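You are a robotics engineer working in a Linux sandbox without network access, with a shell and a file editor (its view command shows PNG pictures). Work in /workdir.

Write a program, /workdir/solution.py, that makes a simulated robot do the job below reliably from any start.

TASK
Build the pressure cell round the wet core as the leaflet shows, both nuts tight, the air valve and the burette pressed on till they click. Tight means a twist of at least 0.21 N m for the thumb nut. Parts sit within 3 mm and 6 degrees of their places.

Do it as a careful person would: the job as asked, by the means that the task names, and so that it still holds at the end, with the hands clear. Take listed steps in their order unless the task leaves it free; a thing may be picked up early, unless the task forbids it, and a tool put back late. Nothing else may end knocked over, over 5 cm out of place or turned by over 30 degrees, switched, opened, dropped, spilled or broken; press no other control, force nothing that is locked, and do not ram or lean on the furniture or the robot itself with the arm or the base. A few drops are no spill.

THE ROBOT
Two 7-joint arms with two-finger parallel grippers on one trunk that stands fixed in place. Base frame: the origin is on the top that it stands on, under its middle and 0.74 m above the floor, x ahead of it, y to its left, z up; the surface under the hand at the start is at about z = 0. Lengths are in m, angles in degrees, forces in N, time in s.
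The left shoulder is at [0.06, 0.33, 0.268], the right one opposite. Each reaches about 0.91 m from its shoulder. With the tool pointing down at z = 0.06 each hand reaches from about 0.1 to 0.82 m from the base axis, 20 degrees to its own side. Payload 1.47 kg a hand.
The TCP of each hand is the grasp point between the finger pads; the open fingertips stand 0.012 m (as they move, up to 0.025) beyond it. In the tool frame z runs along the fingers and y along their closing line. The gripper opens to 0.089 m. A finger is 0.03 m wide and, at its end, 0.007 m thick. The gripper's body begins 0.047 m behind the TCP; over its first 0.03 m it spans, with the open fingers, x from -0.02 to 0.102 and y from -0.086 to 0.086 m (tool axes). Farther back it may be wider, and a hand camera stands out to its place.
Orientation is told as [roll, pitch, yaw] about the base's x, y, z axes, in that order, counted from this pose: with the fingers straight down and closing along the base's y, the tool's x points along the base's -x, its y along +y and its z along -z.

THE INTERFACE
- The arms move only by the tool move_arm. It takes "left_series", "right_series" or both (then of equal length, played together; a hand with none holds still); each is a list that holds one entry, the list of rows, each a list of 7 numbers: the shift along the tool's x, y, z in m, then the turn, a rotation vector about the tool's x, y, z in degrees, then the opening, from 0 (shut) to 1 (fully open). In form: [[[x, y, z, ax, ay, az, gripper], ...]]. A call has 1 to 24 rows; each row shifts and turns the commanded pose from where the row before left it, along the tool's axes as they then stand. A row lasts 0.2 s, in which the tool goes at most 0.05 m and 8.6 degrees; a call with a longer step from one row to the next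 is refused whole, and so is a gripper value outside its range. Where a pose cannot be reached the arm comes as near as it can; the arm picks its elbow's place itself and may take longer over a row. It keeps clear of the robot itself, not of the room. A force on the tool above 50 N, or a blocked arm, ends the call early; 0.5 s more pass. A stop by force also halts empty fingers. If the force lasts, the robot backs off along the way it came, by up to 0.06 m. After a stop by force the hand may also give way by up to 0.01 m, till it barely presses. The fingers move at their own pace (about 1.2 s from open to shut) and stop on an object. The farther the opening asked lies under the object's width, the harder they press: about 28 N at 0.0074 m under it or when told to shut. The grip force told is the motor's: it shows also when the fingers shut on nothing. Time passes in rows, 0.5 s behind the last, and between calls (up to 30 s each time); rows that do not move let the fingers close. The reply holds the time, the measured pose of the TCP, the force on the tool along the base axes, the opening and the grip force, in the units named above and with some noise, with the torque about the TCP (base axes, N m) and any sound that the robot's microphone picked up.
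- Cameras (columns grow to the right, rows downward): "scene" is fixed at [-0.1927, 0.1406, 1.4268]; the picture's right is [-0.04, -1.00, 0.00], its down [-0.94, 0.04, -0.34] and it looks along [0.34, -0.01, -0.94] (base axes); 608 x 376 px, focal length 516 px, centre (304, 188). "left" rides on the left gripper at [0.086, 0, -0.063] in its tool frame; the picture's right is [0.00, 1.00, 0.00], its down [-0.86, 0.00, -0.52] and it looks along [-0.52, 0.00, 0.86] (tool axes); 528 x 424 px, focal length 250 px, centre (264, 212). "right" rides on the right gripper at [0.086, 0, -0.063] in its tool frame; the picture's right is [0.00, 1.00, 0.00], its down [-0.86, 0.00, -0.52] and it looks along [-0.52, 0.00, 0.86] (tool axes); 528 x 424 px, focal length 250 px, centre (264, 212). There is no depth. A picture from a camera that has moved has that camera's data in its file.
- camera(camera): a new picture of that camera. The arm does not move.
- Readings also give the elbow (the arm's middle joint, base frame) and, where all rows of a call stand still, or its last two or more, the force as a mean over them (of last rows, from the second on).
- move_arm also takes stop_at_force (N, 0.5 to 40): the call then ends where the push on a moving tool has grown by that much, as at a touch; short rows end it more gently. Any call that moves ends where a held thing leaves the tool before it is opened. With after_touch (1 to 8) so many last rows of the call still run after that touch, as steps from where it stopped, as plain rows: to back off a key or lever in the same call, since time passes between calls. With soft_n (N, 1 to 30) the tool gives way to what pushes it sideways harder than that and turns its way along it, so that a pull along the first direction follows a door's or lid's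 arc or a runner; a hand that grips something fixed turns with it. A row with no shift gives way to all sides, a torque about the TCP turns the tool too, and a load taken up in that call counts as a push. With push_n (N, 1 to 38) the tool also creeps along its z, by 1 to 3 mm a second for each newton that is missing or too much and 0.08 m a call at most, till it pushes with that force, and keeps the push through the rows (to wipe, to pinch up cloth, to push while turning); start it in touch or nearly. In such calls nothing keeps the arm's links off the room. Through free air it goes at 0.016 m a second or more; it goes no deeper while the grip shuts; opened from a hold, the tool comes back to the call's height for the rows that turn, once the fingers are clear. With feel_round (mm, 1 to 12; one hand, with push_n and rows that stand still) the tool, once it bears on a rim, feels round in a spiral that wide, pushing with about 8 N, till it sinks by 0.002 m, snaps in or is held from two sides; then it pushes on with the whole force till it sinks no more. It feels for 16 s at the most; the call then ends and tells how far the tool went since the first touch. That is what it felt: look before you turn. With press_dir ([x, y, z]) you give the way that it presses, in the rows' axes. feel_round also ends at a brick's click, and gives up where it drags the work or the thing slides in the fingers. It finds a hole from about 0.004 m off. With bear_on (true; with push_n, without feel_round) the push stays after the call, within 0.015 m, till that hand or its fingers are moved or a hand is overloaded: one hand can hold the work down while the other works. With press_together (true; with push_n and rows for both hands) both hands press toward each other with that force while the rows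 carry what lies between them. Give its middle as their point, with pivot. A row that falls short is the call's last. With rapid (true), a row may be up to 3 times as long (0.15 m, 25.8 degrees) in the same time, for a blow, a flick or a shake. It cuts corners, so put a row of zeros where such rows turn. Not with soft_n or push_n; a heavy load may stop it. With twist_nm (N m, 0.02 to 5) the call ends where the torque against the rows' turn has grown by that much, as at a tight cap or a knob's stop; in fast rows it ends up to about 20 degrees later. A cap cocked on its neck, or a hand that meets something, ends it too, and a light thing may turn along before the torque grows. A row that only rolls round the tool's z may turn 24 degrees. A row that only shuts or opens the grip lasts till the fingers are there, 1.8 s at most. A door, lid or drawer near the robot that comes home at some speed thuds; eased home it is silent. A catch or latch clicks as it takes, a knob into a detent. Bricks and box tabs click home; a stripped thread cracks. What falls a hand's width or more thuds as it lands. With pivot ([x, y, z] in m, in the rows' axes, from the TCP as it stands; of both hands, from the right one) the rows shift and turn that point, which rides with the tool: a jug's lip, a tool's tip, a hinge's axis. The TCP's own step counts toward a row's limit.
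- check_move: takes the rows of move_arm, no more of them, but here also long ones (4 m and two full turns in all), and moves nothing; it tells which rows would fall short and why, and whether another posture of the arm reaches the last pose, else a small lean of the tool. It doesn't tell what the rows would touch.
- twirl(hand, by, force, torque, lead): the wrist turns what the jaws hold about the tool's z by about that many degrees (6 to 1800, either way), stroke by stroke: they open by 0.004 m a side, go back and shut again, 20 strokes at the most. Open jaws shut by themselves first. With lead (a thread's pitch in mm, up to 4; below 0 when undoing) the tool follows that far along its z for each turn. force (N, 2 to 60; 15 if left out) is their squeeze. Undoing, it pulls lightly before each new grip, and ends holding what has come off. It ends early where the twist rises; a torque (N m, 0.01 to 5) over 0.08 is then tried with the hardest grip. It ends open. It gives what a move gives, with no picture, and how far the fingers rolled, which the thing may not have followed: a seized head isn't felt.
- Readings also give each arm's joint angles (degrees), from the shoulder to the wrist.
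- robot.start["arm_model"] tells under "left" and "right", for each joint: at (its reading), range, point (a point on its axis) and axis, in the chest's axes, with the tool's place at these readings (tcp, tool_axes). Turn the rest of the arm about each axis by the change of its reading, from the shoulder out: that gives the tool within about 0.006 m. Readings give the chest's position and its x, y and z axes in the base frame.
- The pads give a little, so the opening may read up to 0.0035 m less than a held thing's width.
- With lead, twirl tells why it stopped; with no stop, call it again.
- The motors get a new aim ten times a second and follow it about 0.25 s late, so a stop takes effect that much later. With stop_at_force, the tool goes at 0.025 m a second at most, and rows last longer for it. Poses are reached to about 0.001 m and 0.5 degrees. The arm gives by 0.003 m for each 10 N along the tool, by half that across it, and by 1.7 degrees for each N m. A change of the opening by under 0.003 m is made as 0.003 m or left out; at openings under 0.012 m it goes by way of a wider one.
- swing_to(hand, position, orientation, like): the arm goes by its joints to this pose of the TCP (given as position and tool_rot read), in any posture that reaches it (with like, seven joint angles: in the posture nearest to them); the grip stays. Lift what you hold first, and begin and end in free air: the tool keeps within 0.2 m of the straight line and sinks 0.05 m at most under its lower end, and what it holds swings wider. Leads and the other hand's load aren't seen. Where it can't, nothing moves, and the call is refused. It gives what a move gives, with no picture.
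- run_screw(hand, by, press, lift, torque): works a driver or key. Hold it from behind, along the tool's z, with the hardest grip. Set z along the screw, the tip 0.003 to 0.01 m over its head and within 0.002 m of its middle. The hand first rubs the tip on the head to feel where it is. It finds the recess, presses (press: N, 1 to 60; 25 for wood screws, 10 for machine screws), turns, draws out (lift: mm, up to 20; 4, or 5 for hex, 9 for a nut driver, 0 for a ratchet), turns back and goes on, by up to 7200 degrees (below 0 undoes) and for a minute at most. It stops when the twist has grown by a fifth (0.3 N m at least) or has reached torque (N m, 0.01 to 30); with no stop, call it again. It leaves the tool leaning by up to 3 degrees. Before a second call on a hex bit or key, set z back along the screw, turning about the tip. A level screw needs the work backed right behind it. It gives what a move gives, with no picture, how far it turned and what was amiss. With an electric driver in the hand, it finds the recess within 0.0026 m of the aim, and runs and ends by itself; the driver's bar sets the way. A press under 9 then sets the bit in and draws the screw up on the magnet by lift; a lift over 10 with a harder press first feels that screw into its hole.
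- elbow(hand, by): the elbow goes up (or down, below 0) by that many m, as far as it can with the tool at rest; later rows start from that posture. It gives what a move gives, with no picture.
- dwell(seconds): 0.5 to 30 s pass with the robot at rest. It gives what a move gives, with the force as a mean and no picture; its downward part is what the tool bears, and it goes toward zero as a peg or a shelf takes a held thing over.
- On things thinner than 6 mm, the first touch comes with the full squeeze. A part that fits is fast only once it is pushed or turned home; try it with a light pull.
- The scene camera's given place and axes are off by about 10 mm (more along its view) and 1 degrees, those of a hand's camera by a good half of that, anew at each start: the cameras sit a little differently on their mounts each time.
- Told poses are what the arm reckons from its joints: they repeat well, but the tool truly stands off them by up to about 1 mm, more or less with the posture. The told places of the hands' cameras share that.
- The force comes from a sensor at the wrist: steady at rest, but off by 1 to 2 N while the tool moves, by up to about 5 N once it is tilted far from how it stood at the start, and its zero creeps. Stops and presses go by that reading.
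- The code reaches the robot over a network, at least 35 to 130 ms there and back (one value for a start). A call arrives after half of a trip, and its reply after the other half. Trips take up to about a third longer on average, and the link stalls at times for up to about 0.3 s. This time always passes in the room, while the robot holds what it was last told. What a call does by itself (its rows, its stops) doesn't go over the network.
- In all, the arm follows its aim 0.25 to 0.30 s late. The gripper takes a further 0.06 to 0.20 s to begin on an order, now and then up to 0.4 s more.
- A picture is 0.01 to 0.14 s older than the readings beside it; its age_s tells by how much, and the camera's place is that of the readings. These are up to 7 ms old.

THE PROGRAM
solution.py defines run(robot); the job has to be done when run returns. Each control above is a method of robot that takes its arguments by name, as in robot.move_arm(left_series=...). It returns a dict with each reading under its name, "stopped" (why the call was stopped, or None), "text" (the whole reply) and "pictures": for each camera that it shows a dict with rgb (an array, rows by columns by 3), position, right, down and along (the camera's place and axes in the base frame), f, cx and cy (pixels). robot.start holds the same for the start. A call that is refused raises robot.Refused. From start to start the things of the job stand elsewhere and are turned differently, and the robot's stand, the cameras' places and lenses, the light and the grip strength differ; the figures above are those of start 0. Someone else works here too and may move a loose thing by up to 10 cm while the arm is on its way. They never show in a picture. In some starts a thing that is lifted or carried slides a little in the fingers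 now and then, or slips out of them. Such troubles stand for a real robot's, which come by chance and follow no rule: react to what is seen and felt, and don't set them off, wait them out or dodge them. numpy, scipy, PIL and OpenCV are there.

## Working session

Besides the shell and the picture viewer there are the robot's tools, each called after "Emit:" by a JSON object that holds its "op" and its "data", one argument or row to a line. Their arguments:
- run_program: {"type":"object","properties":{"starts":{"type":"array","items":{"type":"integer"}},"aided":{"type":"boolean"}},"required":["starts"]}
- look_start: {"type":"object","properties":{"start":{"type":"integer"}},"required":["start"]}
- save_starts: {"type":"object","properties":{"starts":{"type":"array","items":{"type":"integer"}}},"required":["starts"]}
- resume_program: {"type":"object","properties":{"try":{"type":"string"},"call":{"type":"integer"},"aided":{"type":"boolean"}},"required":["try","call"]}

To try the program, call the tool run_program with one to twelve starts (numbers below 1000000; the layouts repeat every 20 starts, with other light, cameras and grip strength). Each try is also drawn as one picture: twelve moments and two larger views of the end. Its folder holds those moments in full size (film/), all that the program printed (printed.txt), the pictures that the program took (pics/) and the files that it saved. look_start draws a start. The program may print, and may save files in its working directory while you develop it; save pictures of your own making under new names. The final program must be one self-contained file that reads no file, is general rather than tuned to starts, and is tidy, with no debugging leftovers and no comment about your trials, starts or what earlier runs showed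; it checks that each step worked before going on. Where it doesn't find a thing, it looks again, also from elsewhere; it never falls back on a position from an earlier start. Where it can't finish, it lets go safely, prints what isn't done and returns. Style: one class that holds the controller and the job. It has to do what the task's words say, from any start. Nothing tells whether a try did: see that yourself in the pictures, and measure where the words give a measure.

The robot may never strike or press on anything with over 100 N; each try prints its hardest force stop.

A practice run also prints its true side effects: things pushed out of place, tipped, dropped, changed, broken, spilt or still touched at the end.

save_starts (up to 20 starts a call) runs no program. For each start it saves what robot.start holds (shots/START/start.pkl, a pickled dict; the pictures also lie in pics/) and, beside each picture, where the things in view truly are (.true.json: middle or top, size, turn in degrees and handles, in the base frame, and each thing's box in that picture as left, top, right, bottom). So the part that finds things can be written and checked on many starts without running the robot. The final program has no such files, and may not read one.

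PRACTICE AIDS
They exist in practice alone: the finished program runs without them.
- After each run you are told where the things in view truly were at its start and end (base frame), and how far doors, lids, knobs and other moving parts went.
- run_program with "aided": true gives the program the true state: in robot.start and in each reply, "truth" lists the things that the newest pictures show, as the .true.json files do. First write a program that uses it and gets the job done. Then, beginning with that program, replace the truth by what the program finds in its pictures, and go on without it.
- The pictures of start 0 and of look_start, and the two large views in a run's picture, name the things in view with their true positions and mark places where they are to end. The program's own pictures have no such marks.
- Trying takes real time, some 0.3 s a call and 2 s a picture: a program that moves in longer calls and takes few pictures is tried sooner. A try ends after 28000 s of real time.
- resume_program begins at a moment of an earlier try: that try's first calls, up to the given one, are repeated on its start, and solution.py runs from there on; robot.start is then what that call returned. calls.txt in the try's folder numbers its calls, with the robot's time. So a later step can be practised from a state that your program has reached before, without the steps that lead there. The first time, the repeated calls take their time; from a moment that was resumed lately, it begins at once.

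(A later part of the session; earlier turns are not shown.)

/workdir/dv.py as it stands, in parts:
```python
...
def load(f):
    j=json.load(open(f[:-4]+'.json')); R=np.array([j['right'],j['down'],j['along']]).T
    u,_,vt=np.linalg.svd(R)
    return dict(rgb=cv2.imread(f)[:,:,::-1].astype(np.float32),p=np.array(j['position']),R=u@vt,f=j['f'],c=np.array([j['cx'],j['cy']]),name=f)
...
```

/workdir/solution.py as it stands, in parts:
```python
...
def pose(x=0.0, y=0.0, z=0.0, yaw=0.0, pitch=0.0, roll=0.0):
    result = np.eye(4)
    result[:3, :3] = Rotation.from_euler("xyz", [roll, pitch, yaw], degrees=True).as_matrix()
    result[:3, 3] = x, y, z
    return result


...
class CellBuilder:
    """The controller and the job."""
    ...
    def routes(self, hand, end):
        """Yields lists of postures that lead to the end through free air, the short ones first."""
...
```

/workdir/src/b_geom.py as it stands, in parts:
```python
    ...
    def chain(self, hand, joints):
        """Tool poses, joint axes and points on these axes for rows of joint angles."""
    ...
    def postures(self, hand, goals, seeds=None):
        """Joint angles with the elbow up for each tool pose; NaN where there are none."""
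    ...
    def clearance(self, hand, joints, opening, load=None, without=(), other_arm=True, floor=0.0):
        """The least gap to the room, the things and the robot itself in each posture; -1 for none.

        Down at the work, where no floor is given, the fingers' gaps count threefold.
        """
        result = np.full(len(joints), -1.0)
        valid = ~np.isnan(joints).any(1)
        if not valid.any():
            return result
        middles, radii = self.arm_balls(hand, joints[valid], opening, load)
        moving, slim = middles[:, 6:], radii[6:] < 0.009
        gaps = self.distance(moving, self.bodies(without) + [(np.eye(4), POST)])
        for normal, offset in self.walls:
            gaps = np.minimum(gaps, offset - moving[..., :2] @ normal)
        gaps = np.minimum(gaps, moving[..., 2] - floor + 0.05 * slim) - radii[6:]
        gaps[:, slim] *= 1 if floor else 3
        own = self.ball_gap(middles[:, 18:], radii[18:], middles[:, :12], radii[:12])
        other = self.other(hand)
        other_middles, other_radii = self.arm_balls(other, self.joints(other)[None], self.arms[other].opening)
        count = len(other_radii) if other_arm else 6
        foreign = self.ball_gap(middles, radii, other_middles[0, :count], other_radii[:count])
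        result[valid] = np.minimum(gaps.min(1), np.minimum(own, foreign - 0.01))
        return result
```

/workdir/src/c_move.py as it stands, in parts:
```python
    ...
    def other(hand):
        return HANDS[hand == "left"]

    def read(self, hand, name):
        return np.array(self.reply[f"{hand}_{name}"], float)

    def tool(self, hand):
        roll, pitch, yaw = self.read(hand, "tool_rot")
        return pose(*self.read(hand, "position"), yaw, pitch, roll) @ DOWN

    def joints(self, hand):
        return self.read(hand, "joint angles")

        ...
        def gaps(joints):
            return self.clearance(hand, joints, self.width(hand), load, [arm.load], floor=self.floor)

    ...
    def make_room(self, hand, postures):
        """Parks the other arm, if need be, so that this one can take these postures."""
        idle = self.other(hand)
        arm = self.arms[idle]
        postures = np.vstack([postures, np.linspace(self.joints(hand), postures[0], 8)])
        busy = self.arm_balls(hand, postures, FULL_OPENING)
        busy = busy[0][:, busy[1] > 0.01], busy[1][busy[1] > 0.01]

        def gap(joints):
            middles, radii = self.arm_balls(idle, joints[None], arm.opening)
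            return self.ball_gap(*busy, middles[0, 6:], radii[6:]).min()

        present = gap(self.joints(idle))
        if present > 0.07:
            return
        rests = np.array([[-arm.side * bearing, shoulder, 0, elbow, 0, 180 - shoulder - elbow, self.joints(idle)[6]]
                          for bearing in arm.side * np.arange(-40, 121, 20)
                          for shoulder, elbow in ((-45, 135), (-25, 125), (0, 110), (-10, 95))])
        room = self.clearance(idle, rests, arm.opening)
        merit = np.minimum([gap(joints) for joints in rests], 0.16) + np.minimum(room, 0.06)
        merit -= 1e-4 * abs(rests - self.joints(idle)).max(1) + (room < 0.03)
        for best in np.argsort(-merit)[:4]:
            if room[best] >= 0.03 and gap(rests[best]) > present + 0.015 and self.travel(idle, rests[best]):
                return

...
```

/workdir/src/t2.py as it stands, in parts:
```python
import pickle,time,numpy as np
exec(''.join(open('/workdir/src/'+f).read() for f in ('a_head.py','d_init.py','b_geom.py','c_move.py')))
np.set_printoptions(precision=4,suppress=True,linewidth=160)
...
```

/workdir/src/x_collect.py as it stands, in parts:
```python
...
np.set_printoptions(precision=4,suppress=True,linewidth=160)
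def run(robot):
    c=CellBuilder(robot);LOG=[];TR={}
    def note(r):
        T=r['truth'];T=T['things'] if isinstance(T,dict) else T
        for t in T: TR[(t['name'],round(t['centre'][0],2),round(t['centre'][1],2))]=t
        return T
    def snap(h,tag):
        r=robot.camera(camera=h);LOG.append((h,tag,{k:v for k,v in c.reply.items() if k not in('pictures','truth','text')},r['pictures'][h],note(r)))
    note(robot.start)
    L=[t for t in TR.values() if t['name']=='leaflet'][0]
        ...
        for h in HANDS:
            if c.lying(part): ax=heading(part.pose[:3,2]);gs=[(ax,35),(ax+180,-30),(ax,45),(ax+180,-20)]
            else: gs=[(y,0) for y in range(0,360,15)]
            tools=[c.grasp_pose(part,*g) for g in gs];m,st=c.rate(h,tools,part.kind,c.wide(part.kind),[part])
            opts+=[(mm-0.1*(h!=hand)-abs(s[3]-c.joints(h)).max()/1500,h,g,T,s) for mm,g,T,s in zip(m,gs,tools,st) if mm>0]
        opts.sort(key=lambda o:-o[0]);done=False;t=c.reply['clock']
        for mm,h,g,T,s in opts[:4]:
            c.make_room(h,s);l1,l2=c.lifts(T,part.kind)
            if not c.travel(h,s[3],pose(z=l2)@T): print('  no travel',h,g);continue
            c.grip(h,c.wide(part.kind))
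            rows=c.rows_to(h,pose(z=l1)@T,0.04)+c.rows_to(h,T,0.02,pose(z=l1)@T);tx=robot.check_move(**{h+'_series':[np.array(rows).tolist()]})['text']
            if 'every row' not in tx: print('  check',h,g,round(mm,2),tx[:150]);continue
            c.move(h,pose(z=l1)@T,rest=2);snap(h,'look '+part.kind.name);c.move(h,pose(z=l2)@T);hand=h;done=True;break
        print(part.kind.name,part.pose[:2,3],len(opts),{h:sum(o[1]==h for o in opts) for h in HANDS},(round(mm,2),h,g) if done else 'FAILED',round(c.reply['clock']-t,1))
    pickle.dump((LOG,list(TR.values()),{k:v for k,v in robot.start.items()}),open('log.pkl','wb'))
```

Emit:
{"op": "run_program", "data": {
  "starts": [20,21],
  "aided": true
}}

```text
start 20: the program ran to its end; ended at 130 s after 106 calls; force stops 0; side effects: none; picture: runs/016_start20/film.png
truly, at the start (base frame, m): porous disc middle [0.224, 0.134, 0.006], turned 146.0 degrees; seal sleeve middle [0.362, 0.457, 0.008], turned -158.0 degrees; wet core middle [0.564, 0.235, 0.025], turned -22.0 degrees; seal collar middle [0.727, 0.204, 0.007], turned 145.0 degrees; cell head middle [0.469, 0.087, 0.018], turned 92.0 degrees; spacer middle [0.159, -0.078, 0.005], turned 176.0 degrees; spacer middle [0.109, 0.219, 0.005], turned -148.0 degrees; air valve middle [0.285, 0.247, 0.011], turned -129.0 degrees; burette middle [0.319, -0.134, 0.064], turned 134.0 degrees; thumb nut middle [0.202, 0.023, 0.008], turned -122.0 degrees; thumb nut middle [0.243, -0.042, 0.008], turned -68.0 degrees; leaflet middle [0.532, -0.123, 0.133], turned -130.0 degrees
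truly, at the end (base frame, m): porous disc middle [0.224, 0.134, 0.006], turned 146.0 degrees; wet core middle [0.564, 0.235, 0.025], turned -22.0 degrees; seal collar middle [0.727, 0.204, 0.007], turned 145.0 degrees; cell head middle [0.469, 0.087, 0.018], turned 92.0 degrees; spacer middle [0.159, -0.078, 0.005], turned 176.0 degrees; spacer middle [0.109, 0.219, 0.005], turned -148.0 degrees; air valve middle [0.285, 0.247, 0.011], turned -129.0 degrees; burette middle [0.319, -0.134, 0.064], turned 134.0 degrees; thumb nut middle [0.202, 0.023, 0.008], turned -122.0 degrees; thumb nut middle [0.243, -0.042, 0.008], turned -68.0 degrees; leaflet middle [0.532, -0.123, 0.133], turned -130.0 degrees
survey right (0.42, 0.08) False [  35.9   -9.5    3.7  104.7    0.6   84.8 -140.5] 0.0
survey right (0.13, -0.14) False [  35.9   -9.5    3.7  104.7    0.6   84.8 -140.5] 0.0
survey left (0.55, 0.28) False [  61.6  -43.   -35.8  129.7  -23.5   87.7 -145.1] 0.0
survey left (0.28, 0.48) False [  61.6  -43.   -35.8  129.7  -23.5   87.7 -145.1] 0.0
survey left (0.2, 0.15) False [  61.6  -43.   -35.8  129.7  -23.5   87.7 -145.1] 0.0
11 parts
base [0.4112 0.1792] 225.0 0.2489015907049179 0.10182338953018188
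cal left True [  36.   -23.1   -0.3  141.7    1.2   61.8 -112.1] 3.9
cal left True [ 20.1 -29.1  -0.8 153.   22.5  43.9 -62.4] 1.8
cal left True [ 15.    5.5   1.1 108.3   4.5  73.6  27.1] 2.6
cal left True [ 20.4 -22.1   0.8 140.3  -2.7  63.  115. ] 2.6
cal right True [ 51.4  18.4  -0.5  95.2  -0.8  66.9 115.3] 9.4
cal right True [ 58.5  12.4   2.6 110.6 -22.6  43.9  59.3] 2.0
cal right True [ 66.5  51.6   2.4  38.7  -8.6  95.7 -48.2] 5.1
cal right True [  56.6   19.7    3.5   93.     1.8   68.6 -116.8] 2.2
porous disc [0.224 0.134] 46 {'left': 23, 'right': 23} (np.float64(1.99), 'right', (15, 0)) 8.7
seal sleeve [0.362 0.457] 23 {'left': 23, 'right': 0} (np.float64(1.83), 'left', (225, 0)) 10.5
wet core [0.564 0.235] 23 {'left': 23, 'right': 0} (np.float64(1.97), 'left', (180, 0)) 6.3
seal collar [0.727 0.204] 18 {'left': 18, 'right': 0} (np.float64(1.97), 'left', (225, 0)) 6.8
cell head [0.469 0.087] 45 {'left': 23, 'right': 22} (np.float64(1.96), 'left', (255, 0)) 9.0
spacer [ 0.159 -0.078] 45 {'left': 23, 'right': 22} (np.float64(1.97), 'left', (165, 0)) 6.6
  no travel right (165, 0)
  no travel right (60, 0)
  no travel right (240, 0)
  no travel right (345, 0)
spacer [0.109 0.219] 13 {'left': 0, 'right': 13} FAILED 21.1
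thumb nut [0.202 0.023] 45 {'left': 23, 'right': 22} (np.float64(1.92), 'left', (75, 0)) 9.7
thumb nut [ 0.243 -0.042] 43 {'left': 22, 'right': 21} (np.float64(1.99), 'left', (90, 0)) 6.4
air valve [0.2992 0.2645] 8 {'left': 4, 'right': 4} (np.float64(1.82), 'right', (np.float64(51.0), -20)) 9.3
burette [ 0.319 -0.134] 45 {'left': 23, 'right': 22} (np.float64(1.97), 'right', (0, 0)) 6.0

start 21: the program ran to its end; ended at 103 s after 80 calls; force stops 0; side effects: none; picture: runs/016_start21/film.png
truly, at the start (base frame, m): porous disc middle [0.638, 0.321, 0.006], turned 166.0 degrees; seal sleeve middle [0.442, 0.382, 0.008], turned -126.0 degrees; wet core middle [0.57, 0.414, 0.025], turned -99.0 degrees; seal collar middle [0.571, 0.229, 0.007], turned 140.0 degrees; cell head middle [0.342, 0.268, 0.018], turned 167.0 degrees; spacer middle [0.158, -0.012, 0.005], turned -25.0 degrees; spacer middle [0.193, 0.108, 0.005], turned -26.0 degrees; air valve middle [0.418, 0.074, 0.011], turned 4.0 degrees; burette middle [0.222, 0.062, 0.064], turned 100.0 degrees; thumb nut middle [0.371, 0.034, 0.008], turned 84.0 degrees; thumb nut middle [0.132, 0.149, 0.008], turned -1.0 degrees; leaflet middle [0.626, -0.027, 0.133], turned -131.0 degrees
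truly, at the end (base frame, m): porous disc middle [0.638, 0.321, 0.006], turned 166.0 degrees; seal sleeve middle [0.442, 0.382, 0.008], turned -126.0 degrees; wet core middle [0.57, 0.414, 0.025], turned -99.0 degrees; seal collar middle [0.571, 0.229, 0.007], turned 140.0 degrees; cell head middle [0.342, 0.268, 0.018], turned 167.0 degrees; spacer middle [0.158, -0.012, 0.005], turned -25.0 degrees; spacer middle [0.193, 0.108, 0.005], turned -26.0 degrees; air valve middle [0.418, 0.074, 0.011], turned 4.0 degrees; burette middle [0.222, 0.062, 0.064], turned 100.0 degrees; thumb nut middle [0.371, 0.034, 0.008], turned 84.0 degrees; thumb nut middle [0.132, 0.149, 0.008], turned -1.0 degrees; leaflet middle [0.626, -0.027, 0.133], turned -131.0 degrees
survey right (0.42, 0.08) False [  50.3   -3.5    5.2   96.5    0.3   86.8 -124.4] 0.0
survey right (0.13, -0.14) False [  50.3   -3.5    5.2   96.5    0.3   86.8 -124.4] 0.0
survey left (0.55, 0.28) False [-47.2 -40.8  27.5 132.1  17.6  85.6 152.9] 0.0
survey left (0.28, 0.48) False [-47.2 -40.8  27.5 132.1  17.6  85.6 152.9] 0.0
survey left (0.2, 0.15) False [-47.2 -40.8  27.5 132.1  17.6  85.6 152.9] 0.0
11 parts
base [0.4232 0.1612] 225.0 0.2517300248146057 0.14990663528442383
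cal left True [  36.1  -18.8    0.6  138.1    1.2   61.2 -113.1] 9.0
cal left True [ 23.3 -24.7  -1.9 149.9  21.8  42.5 -62.2] 2.0
cal left True [ 14.7   9.    3.7 103.9   3.7  74.9  28.2] 2.8
cal left True [ 23.2 -18.2   0.3 137.   -3.   62.5 115.9] 2.7
cal right True [ 50.   17.2  -1.1  96.9  -0.9  66.6 115.5] 7.8
cal right True [ 56.4  11.2   2.6 112.1 -22.2  43.6  59.3] 2.1
cal right True [ 64.6  46.3   1.9  47.9  -7.9  91.4 -47.5] 4.9
cal right True [  54.9   18.     3.2   95.4    2.3   68.  -116.9] 2.3
porous disc [0.638 0.321] 23 {'left': 23, 'right': 0} (np.float64(1.87), 'left', (255, 0)) 6.5
seal sleeve [0.442 0.382] 23 {'left': 23, 'right': 0} (np.float64(1.97), 'left', (225, 0)) 6.6
wet core [0.57  0.414] 23 {'left': 23, 'right': 0} (np.float64(1.98), 'left', (195, 0)) 6.5
seal collar [0.571 0.229] 23 {'left': 23, 'right': 0} (np.float64(1.99), 'left', (165, 0)) 9.8
cell head [0.342 0.268] 46 {'left': 23, 'right': 23} (np.float64(1.91), 'left', (195, 0)) 6.3
  no travel left (75, 0)
  no travel left (90, 0)
  no travel left (105, 0)
  no travel left (120, 0)
spacer [ 0.158 -0.012] 34 {'left': 17, 'right': 17} FAILED 0.0
spacer [0.193 0.108] 11 {'left': 6, 'right': 5} (np.float64(0.93), 'right', (345, 0)) 16.1
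thumb nut [0.371 0.034] 4 {'left': 2, 'right': 2} (np.float64(1.17), 'right', (285, 0)) 6.0
thumb nut [0.132 0.149] 22 {'left': 0, 'right': 22} (np.float64(1.98), 'right', (315, 0)) 5.6
air valve [0.3956 0.0724] 0 {'left': 0, 'right': 0} FAILED 0.0
burette [0.222 0.062] 45 {'left': 23, 'right': 22} (np.float64(1.99), 'right', (315, 0)) 5.6
```

```bash
cd /workdir; cat runs/016*/printed.txt runs/017*/printed.txt | cut -c1-200
```

```text
survey right (0.42, 0.08) False [  35.9   -9.5    3.7  104.7    0.6   84.8 -140.5] 0.0
survey right (0.13, -0.14) False [  35.9   -9.5    3.7  104.7    0.6   84.8 -140.5] 0.0
survey left (0.55, 0.28) False [  61.6  -43.   -35.8  129.7  -23.5   87.7 -145.1] 0.0
survey left (0.28, 0.48) False [  61.6  -43.   -35.8  129.7  -23.5   87.7 -145.1] 0.0
survey left (0.2, 0.15) False [  61.6  -43.   -35.8  129.7  -23.5   87.7 -145.1] 0.0
11 parts
base [0.4112 0.1792] 225.0 0.2489015907049179 0.10182338953018188
cal left True [  36.   -23.1   -0.3  141.7    1.2   61.8 -112.1] 3.9
cal left True [ 20.1 -29.1  -0.8 153.   22.5  43.9 -62.4] 1.8
cal left True [ 15.    5.5   1.1 108.3   4.5  73.6  27.1] 2.6
cal left True [ 20.4 -22.1   0.8 140.3  -2.7  63.  115. ] 2.6
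cal right True [ 51.4  18.4  -0.5  95.2  -0.8  66.9 115.3] 9.4
cal right True [ 58.5  12.4   2.6 110.6 -22.6  43.9  59.3] 2.0
cal right True [ 66.5  51.6   2.4  38.7  -8.6  95.7 -48.2] 5.1
cal right True [  56.6   19.7    3.5   93.     1.8   68.6 -116.8] 2.2
porous disc [0.224 0.134] 46 {'left': 23, 'right': 23} (np.float64(1.99), 'right', (15, 0)) 8.7
seal sleeve [0.362 0.457] 23 {'left': 23, 'right': 0} (np.float64(1.83), 'left', (225, 0)) 10.5
wet core [0.564 0.235] 23 {'left': 23, 'right': 0} (np.float64(1.97), 'left', (180, 0)) 6.3
seal collar [0.727 0.204] 18 {'left': 18, 'right': 0} (np.float64(1.97), 'left', (225, 0)) 6.8
cell head [0.469 0.087] 45 {'left': 23, 'right': 22} (np.float64(1.96), 'left', (255, 0)) 9.0
spacer [ 0.159 -0.078] 45 {'left': 23, 'right': 22} (np.float64(1.97), 'left', (165, 0)) 6.6
  no travel right (165, 0)
  no travel right (60, 0)
  no travel right (240, 0)
  no travel right (345, 0)
spacer [0.109 0.219] 13 {'left': 0, 'right': 13} FAILED 21.1
thumb nut [0.202 0.023] 45 {'left': 23, 'right': 22} (np.float64(1.92), 'left', (75, 0)) 9.7
thumb nut [ 0.243 -0.042] 43 {'left': 22, 'right': 21} (np.float64(1.99), 'left', (90, 0)) 6.4
air valve [0.2992 0.2645] 8 {'left': 4, 'right': 4} (np.float64(1.82), 'right', (np.float64(51.0), -20)) 9.3
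burette [ 0.319 -0.134] 45 {'left': 23, 'right': 22} (np.float64(1.97), 'right', (0, 0)) 6.0
survey right (0.42, 0.08) False [  50.3   -3.5    5.2   96.5    0.3   86.8 -124.4] 0.0
survey right (0.13, -0.14) False [  50.3   -3.5    5.2   96.5    0.3   86.8 -124.4] 0.0
survey left (0.55, 0.28) False [-47.2 -40.8  27.5 132.1  17.6  85.6 152.9] 0.0
survey left (0.28, 0.48) False [-47.2 -40.8  27.5 132.1  17.6  85.6 152.9] 0.0
survey left (0.2, 0.15) False [-47.2 -40.8  27.5 132.1  17.6  85.6 152.9] 0.0
11 parts
base [0.4232 0.1612] 225.0 0.2517300248146057 0.14990663528442383
cal left True [  36.1  -18.8    0.6  138.1    1.2   61.2 -113.1] 9.0
cal left True [ 23.3 -24.7  -1.9 149.9  21.8  42.5 -62.2] 2.0
cal left True [ 14.7   9.    3.7 103.9   3.7  74.9  28.2] 2.8
cal left True [ 23.2 -18.2   0.3 137.   -3.   62.5 115.9] 2.7
cal right True [ 50.   17.2  -1.1  96.9  -0.9  66.6 115.5] 7.8
cal right True [ 56.4  11.2   2.6 112.1 -22.2  43.6  59.3] 2.1
cal right True [ 64.6  46.3   1.9  47.9  -7.9  91.4 -47.5] 4.9
cal right True [  54.9   18.     3.2   95.4    2.3   68.  -116.9] 2.3
porous disc [0.638 0.321] 23 {'left': 23, 'right': 0} (np.float64(1.87), 'left', (255, 0)) 6.5
seal sleeve [0.442 0.382] 23 {'left': 23, 'right': 0} (np.float64(1.97), 'left', (225, 0)) 6.6
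wet core [0.57  0.414] 23 {'left': 23, 'right': 0} (np.float64(1.98), 'left', (195, 0)) 6.5
seal collar [0.571 0.229] 23 {'left': 23, 'right': 0} (np.float64(1.99), 'left', (165, 0)) 9.8
cell head [0.342 0.268] 46 {'left': 23, 'right': 23} (np.float64(1.91), 'left', (195, 0)) 6.3
  no travel left (75, 0)
  no travel left (90, 0)
  no travel left (105, 0)
  no travel left (120, 0)
spacer [ 0.158 -0.012] 34 {'left': 17, 'right': 17} FAILED 0.0
spacer [0.193 0.108] 11 {'left': 6, 'right': 5} (np.float64(0.93), 'right', (345, 0)) 16.1
thumb nut [0.371 0.034] 4 {'left': 2, 'right': 2} (np.float64(1.17), 'right', (285, 0)) 6.0
thumb nut [0.132 0.149] 22 {'left': 0, 'right': 22} (np.float64(1.98), 'right', (315, 0)) 5.6
air valve [0.3956 0.0724] 0 {'left': 0, 'right': 0} FAILED 0.0
burette [0.222 0.062] 45 {'left': 23, 'right': 22} (np.float64(1.99), 'right', (315, 0)) 5.6cat: 'runs/017*/printed.txt': No such file or directory
```

```bash
cd /workdir/src; python - <<'E'
s=open('b_geom.py').read()
s=s.replace("        gaps = np.minimum(gaps, moving[..., 2] - floor + 0.05 * slim) - radii[6:]\n","        gaps[:, 6:] = np.minimum(gaps, moving[..., 2] - floor + 0.05 * slim)[:, 6:]\n        gaps -= radii[6:]\n")
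open('b_geom.py','w').write(s)
s=open('x_collect.py').read()
s=s.replace("def run(robot):\n","""class Spy:
    def __init__(s,r): s.r=r;s.start=r.start;s.Refused=r.Refused
    def __getattr__(s,n):
        f=getattr(s.r,n)
        def g(**k):
            try: return f(**k)
            except s.r.Refused as e:
                print('   REFUSED',n,{a:np.round(b,2) if isinstance(b,list) else b for a,b in k.items() if 'series' not in a},e);raise
        return g
def run(robot):
    robot=Spy(robot)
""")
s=s.replace("print('  no travel',h,g)","print('  no travel',h,g,round(mm,2),s[3].round(0),c.joints(h),c.joints(c.other(h)),c.clearance(h,s[3:],0.03,floor=c.floor))")
open('x_collect.py','w').write(s)
E
cat > fake.py <<'E'
import pickle,time,numpy as np,sys
class Fake:
    class Refused(Exception): pass
    def __init__(s,start,pics,G):
        s.start=start;s.st=dict(start);s.pics=pics;s.G=G;s.c=G['CellBuilder'](s)
    def set(s,h,q):
        T=s.c.chain(h,q[None])[0][0];s.st=dict(s.st)
        s.st[h+'_position']=T[:3,3];s.st[h+'_tool_rot']=s.G['Rotation'].from_matrix((T@s.G['DOWN'])[:3,:3]).as_euler('xyz',degrees=True);s.st[h+'_joint angles']=q;s.st['stopped']=None;s.c.reply=s.st
    def swing_to(s,hand,position,orientation,like):
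        s.set(hand,np.array(like));s.st['clock']+=2.5;return s.st
    def move_arm(s,**k):
        for h in ('left','right'):
            if h+'_series' in k:
                T=s.c.tool(h)
                for r in k[h+'_series'][0]: T=T@s.G['nudge'](np.r_[r[:3],np.radians(r[3:6])])
                q=s.c.postures(h,[T],s.c.joints(h)[None])[0]
                if np.isnan(q).any(): print('FAKE short');q=s.c.joints(h)
                s.set(h,q);s.st[h+'_gripper_width']=r[6]*0.0889
        return s.st
    def check_move(s,**k): return {'text':'every row is in reach'}
    def camera(s,camera): return {'pictures':{camera:s.pics.pop(0) if s.pics else s.start['pictures'][camera]},'truth':s.start['truth']}
if __name__=='__main__':
    G={};exec(open('/workdir/solution.py').read(),G)
    LOG,TR,start=pickle.load(open(sys.argv[1]+'/log.pkl','rb'));start['truth']=TR
    G['run'](Fake(start,[l[3] for l in LOG],G))
E
cat a_head.py d_init.py b_geom.py c_move.py e_plan.py x_collect.py > ../solution.py; time python fake.py ../runs/016_start20 | cut -c1-250; python fake.py ../runs/016_start21 | tail -12| cut -c1-250; rm log.pkl
```

```text
survey right (0.42, 0.08) True [ 49.4753  19.2144   0.      67.3745  -5.9127 108.514  158.2583] 2.5
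survey right (0.13, -0.14) True [ 89.725  -53.5917   0.     136.1778 -21.2179 100.4165  96.3147] 2.5
survey left (0.55, 0.28) True [  7.1696   5.1895   0.      87.1644 -12.9771  97.4414 126.654 ] 2.5
survey left (0.28, 0.48) True [-27.8213 -52.6892   0.     140.2342 -11.5496  74.5669  33.5705] 2.5
survey left (0.2, 0.15) True [ 69.222  -48.2101   0.     133.8384 -21.1319  97.4192  97.0931] 2.5
11 parts
base [0.4112 0.1792] 225.0 0.2489015907049179 0.10182338953018188
cal left True [  35.656   -23.0049    0.      141.519     1.2915   61.9557 -112.4218] 2.5
cal left True [ 19.3973 -29.2037   0.     153.0508  22.8518  43.9577 -62.9397] 2.5
cal left True [ 16.1789   5.6962   0.     108.1231   4.3569  73.9467  27.2236] 2.5
cal left True [ 21.5212 -22.015    0.     140.2219  -3.3106  63.1597 115.5859] 2.5
cal right True [ 51.047   18.4012   0.      95.287   -1.1594  66.811  115.4933] 5.0
cal right True [ 60.7552  12.489    0.     110.5552 -21.6301  43.6748  58.742 ] 2.5
cal right True [ 67.3364  51.2276   0.      39.3768  -6.6234  95.2343 -48.9471] 5.0
cal right True [  59.5595   19.8228    0.       92.7775    3.0518   68.8502 -117.5931] 2.5
porous disc [0.224 0.134] 46 {'left': 23, 'right': 23} (np.float64(1.99), 'right', (30, 0)) 5.0
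seal sleeve [0.362 0.457] 23 {'left': 23, 'right': 0} (np.float64(1.83), 'left', (225, 0)) 5.0
wet core [0.564 0.235] 23 {'left': 23, 'right': 0} (np.float64(1.97), 'left', (180, 0)) 2.5
seal collar [0.727 0.204] 18 {'left': 18, 'right': 0} (np.float64(1.97), 'left', (225, 0)) 2.5
cell head [0.469 0.087] 45 {'left': 23, 'right': 22} (np.float64(1.96), 'left', (255, 0)) 5.0
spacer [ 0.159 -0.078] 45 {'left': 23, 'right': 22} (np.float64(1.97), 'left', (165, 0)) 5.0
spacer [0.109 0.219] 13 {'left': 0, 'right': 13} (np.float64(1.23), 'right', (165, 0)) 5.0
thumb nut [0.202 0.023] 45 {'left': 23, 'right': 22} (np.float64(1.98), 'right', (120, 0)) 2.5
thumb nut [ 0.243 -0.042] 43 {'left': 22, 'right': 21} (np.float64(1.99), 'right', (90, 0)) 2.5
air valve [0.2992 0.2645] 8 {'left': 4, 'right': 4} (np.float64(1.87), 'right', (np.float64(-129.0), 45)) 2.5
burette [ 0.319 -0.134] 45 {'left': 23, 'right': 22} (np.float64(1.95), 'right', (75, 0)) 2.5
seal collar [0.571 0.229] 23 {'left': 23, 'right': 0} (np.float64(1.99), 'left', (165, 0)) 5.0
cell head [0.342 0.268] 46 {'left': 23, 'right': 23} (np.float64(1.91), 'left', (195, 0)) 2.5
  no travel left (75, 0) 1.96 [ 74. -20.   0. 142.   0.  58. -31.] [ 12.4335 -35.8343   0.     151.94     0.0017  63.8915  27.4311] [  40.     -10.       0.      95.       0.      95.    -117.369] [0.0538]
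  no travel left (90, 0) 1.96 [ 74. -20.   0. 142.   0.  58. -16.] [ 12.4335 -35.8343   0.     151.94     0.0017  63.8915  27.4311] [  40.     -10.       0.      95.       0.      95.    -117.369] [0.0538]
  no travel left (105, 0) 1.96 [ 74. -20.   0. 142.   0.  58.  -1.] [ 12.4335 -35.8343   0.     151.94     0.0017  63.8915  27.4311] [  40.     -10.       0.      95.       0.      95.    -117.369] [0.0538]
  no travel left (120, 0) 1.96 [ 74. -20.   0. 142.   0.  58.  14.] [ 12.4335 -35.8343   0.     151.94     0.0017  63.8915  27.4311] [  40.     -10.       0.      95.       0.      95.    -117.369] [0.0538]
spacer [ 0.158 -0.012] 34 {'left': 17, 'right': 17} FAILED 0.0
spacer [0.193 0.108] 11 {'left': 6, 'right': 5} (np.float64(0.93), 'right', (345, 0)) 5.0
thumb nut [0.371 0.034] 4 {'left': 2, 'right': 2} (np.float64(1.17), 'right', (285, 0)) 2.5
thumb nut [0.132 0.149] 22 {'left': 0, 'right': 22} (np.float64(1.98), 'right', (315, 0)) 2.5
air valve [0.3956 0.0724] 0 {'left': 0, 'right': 0} FAILED 0.0
burette [0.222 0.062] 45 {'left': 23, 'right': 22} (np.float64(1.99), 'right', (315, 0)) 2.5
real	0m6.225s
user	0m6.004s
sys	0m0.168s
```

```bash
cd /workdir/src; cat > t2.py <<'E'
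from fake import *
G={};exec(open('/workdir/solution.py').read(),G);globals().update(G)
LOG,TR,start=pickle.load(open('../runs/016_start21/log.pkl','rb'));start['truth']=TR
f=Fake(start,[],G);c=CellBuilder(f);c.floor=0.16
f.set('left',np.array([12.4,-35.8,0,151.9,0,63.9,27.4]));f.set('right',np.array([40,-10,0,95,0,95,-117.]));c.reply=f.st
e=np.array([74,-20,0,142,0,58,-31.]);Q=np.linspace(c.joints('left'),e,12)
print(c.clearance('left',Q,0.04,floor=0.16));print(c.clearance('left',Q,0.04,floor=0.16,other_arm=False));print(c.chain('left',Q)[0][:,:3,3].T)
print(list(zip(range(2),c.routes('left',e))))
L=[t for t in TR if t['name']=='leaflet'][0]
c.leaflet=pose(*L['centre'][:2],0,L['yaw']);back=c.leaflet[:2,1];c.walls=[(back,back@c.leaflet[:2,3]+0.11)];print(c.walls)
print(c.clearance('left',Q,0.04,floor=0.16))
E
python t2.py
```

```text
[0.0667 0.0667 0.0664 0.0661 0.0655 0.0648 0.0528 0.0323 0.0214 0.024  0.0398 0.0569]
[0.0667 0.0667 0.0664 0.0661 0.0655 0.0648 0.0639 0.0629 0.0617 0.0603 0.0587 0.0569]
[[ 0.3422  0.3405  0.3358  0.328   0.3172  0.3032  0.2862  0.2661  0.2431  0.2174  0.1891  0.1584]
 [ 0.2681  0.239   0.2097  0.1804  0.1514  0.1232  0.096   0.0702  0.0461  0.024   0.0043 -0.0128]
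 [ 0.2086  0.2085  0.2083  0.208   0.2074  0.2067  0.2058  0.2048  0.2035  0.2021  0.2006  0.1988]]
[]
[(array([ 0.7547, -0.6561]), np.float64(0.600161791002199))]
[0.0667 0.0667 0.0664 0.0661 0.0655 0.0648 0.0528 0.0323 0.0214 0.024  0.0398 0.0569]
```

```bash
cd /workdir/src; python - <<'E'
s=open('c_move.py').read()
s=s.replace("np.linspace(self.joints(hand), postures[0], 8)","np.linspace(self.joints(hand), postures[-1], 10)").replace("if present > 0.07:","if present > 0.09:")
s=s.replace("""[[-arm.side * bearing, shoulder, 0, elbow, 0, 180 - shoulder - elbow, self.joints(idle)[6]]
                          for bearing in arm.side * np.arange(-40, 121, 20)""","""[[bearing, shoulder, 0, elbow, 0, 180 - shoulder - elbow, self.joints(idle)[6]]
                          for bearing in range(-120, 41, 20)""")
s=s.replace("((-45, 135), (-25, 125), (0, 110), (-10, 95))","((-45, 135), (-25, 125), (0, 110), (-10, 95), (15, 85))")
open('c_move.py','w').write(s)
E
cat a_head.py d_init.py b_geom.py c_move.py e_plan.py x_collect.py > ../solution.py;  python fake.py ../runs/016_start21 | tail -7| cut -c1-250; rm log.pkl
```

```text
  no travel left (90, 0) 1.96 [ 74. -20.   0. 142.   0.  58. -16.] [ 12.4335 -35.8343   0.     151.94     0.0017  63.8915  27.4311] [  40.     -10.       0.      95.       0.      95.    -117.369] [0.0538]
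spacer [ 0.158 -0.012] 34 {'left': 17, 'right': 17} (np.float64(1.96), 'left', (105, 0)) 5.0
spacer [0.193 0.108] 11 {'left': 6, 'right': 5} (np.float64(0.93), 'left', (90, 0)) 2.5
thumb nut [0.371 0.034] 4 {'left': 2, 'right': 2} (np.float64(1.15), 'left', (105, 0)) 2.5
thumb nut [0.132 0.149] 22 {'left': 0, 'right': 22} (np.float64(1.86), 'right', (330, 0)) 5.0
air valve [0.3956 0.0724] 0 {'left': 0, 'right': 0} FAILED 0.0
burette [0.222 0.062] 45 {'left': 23, 'right': 22} (np.float64(1.99), 'right', (330, 0)) 2.5
```

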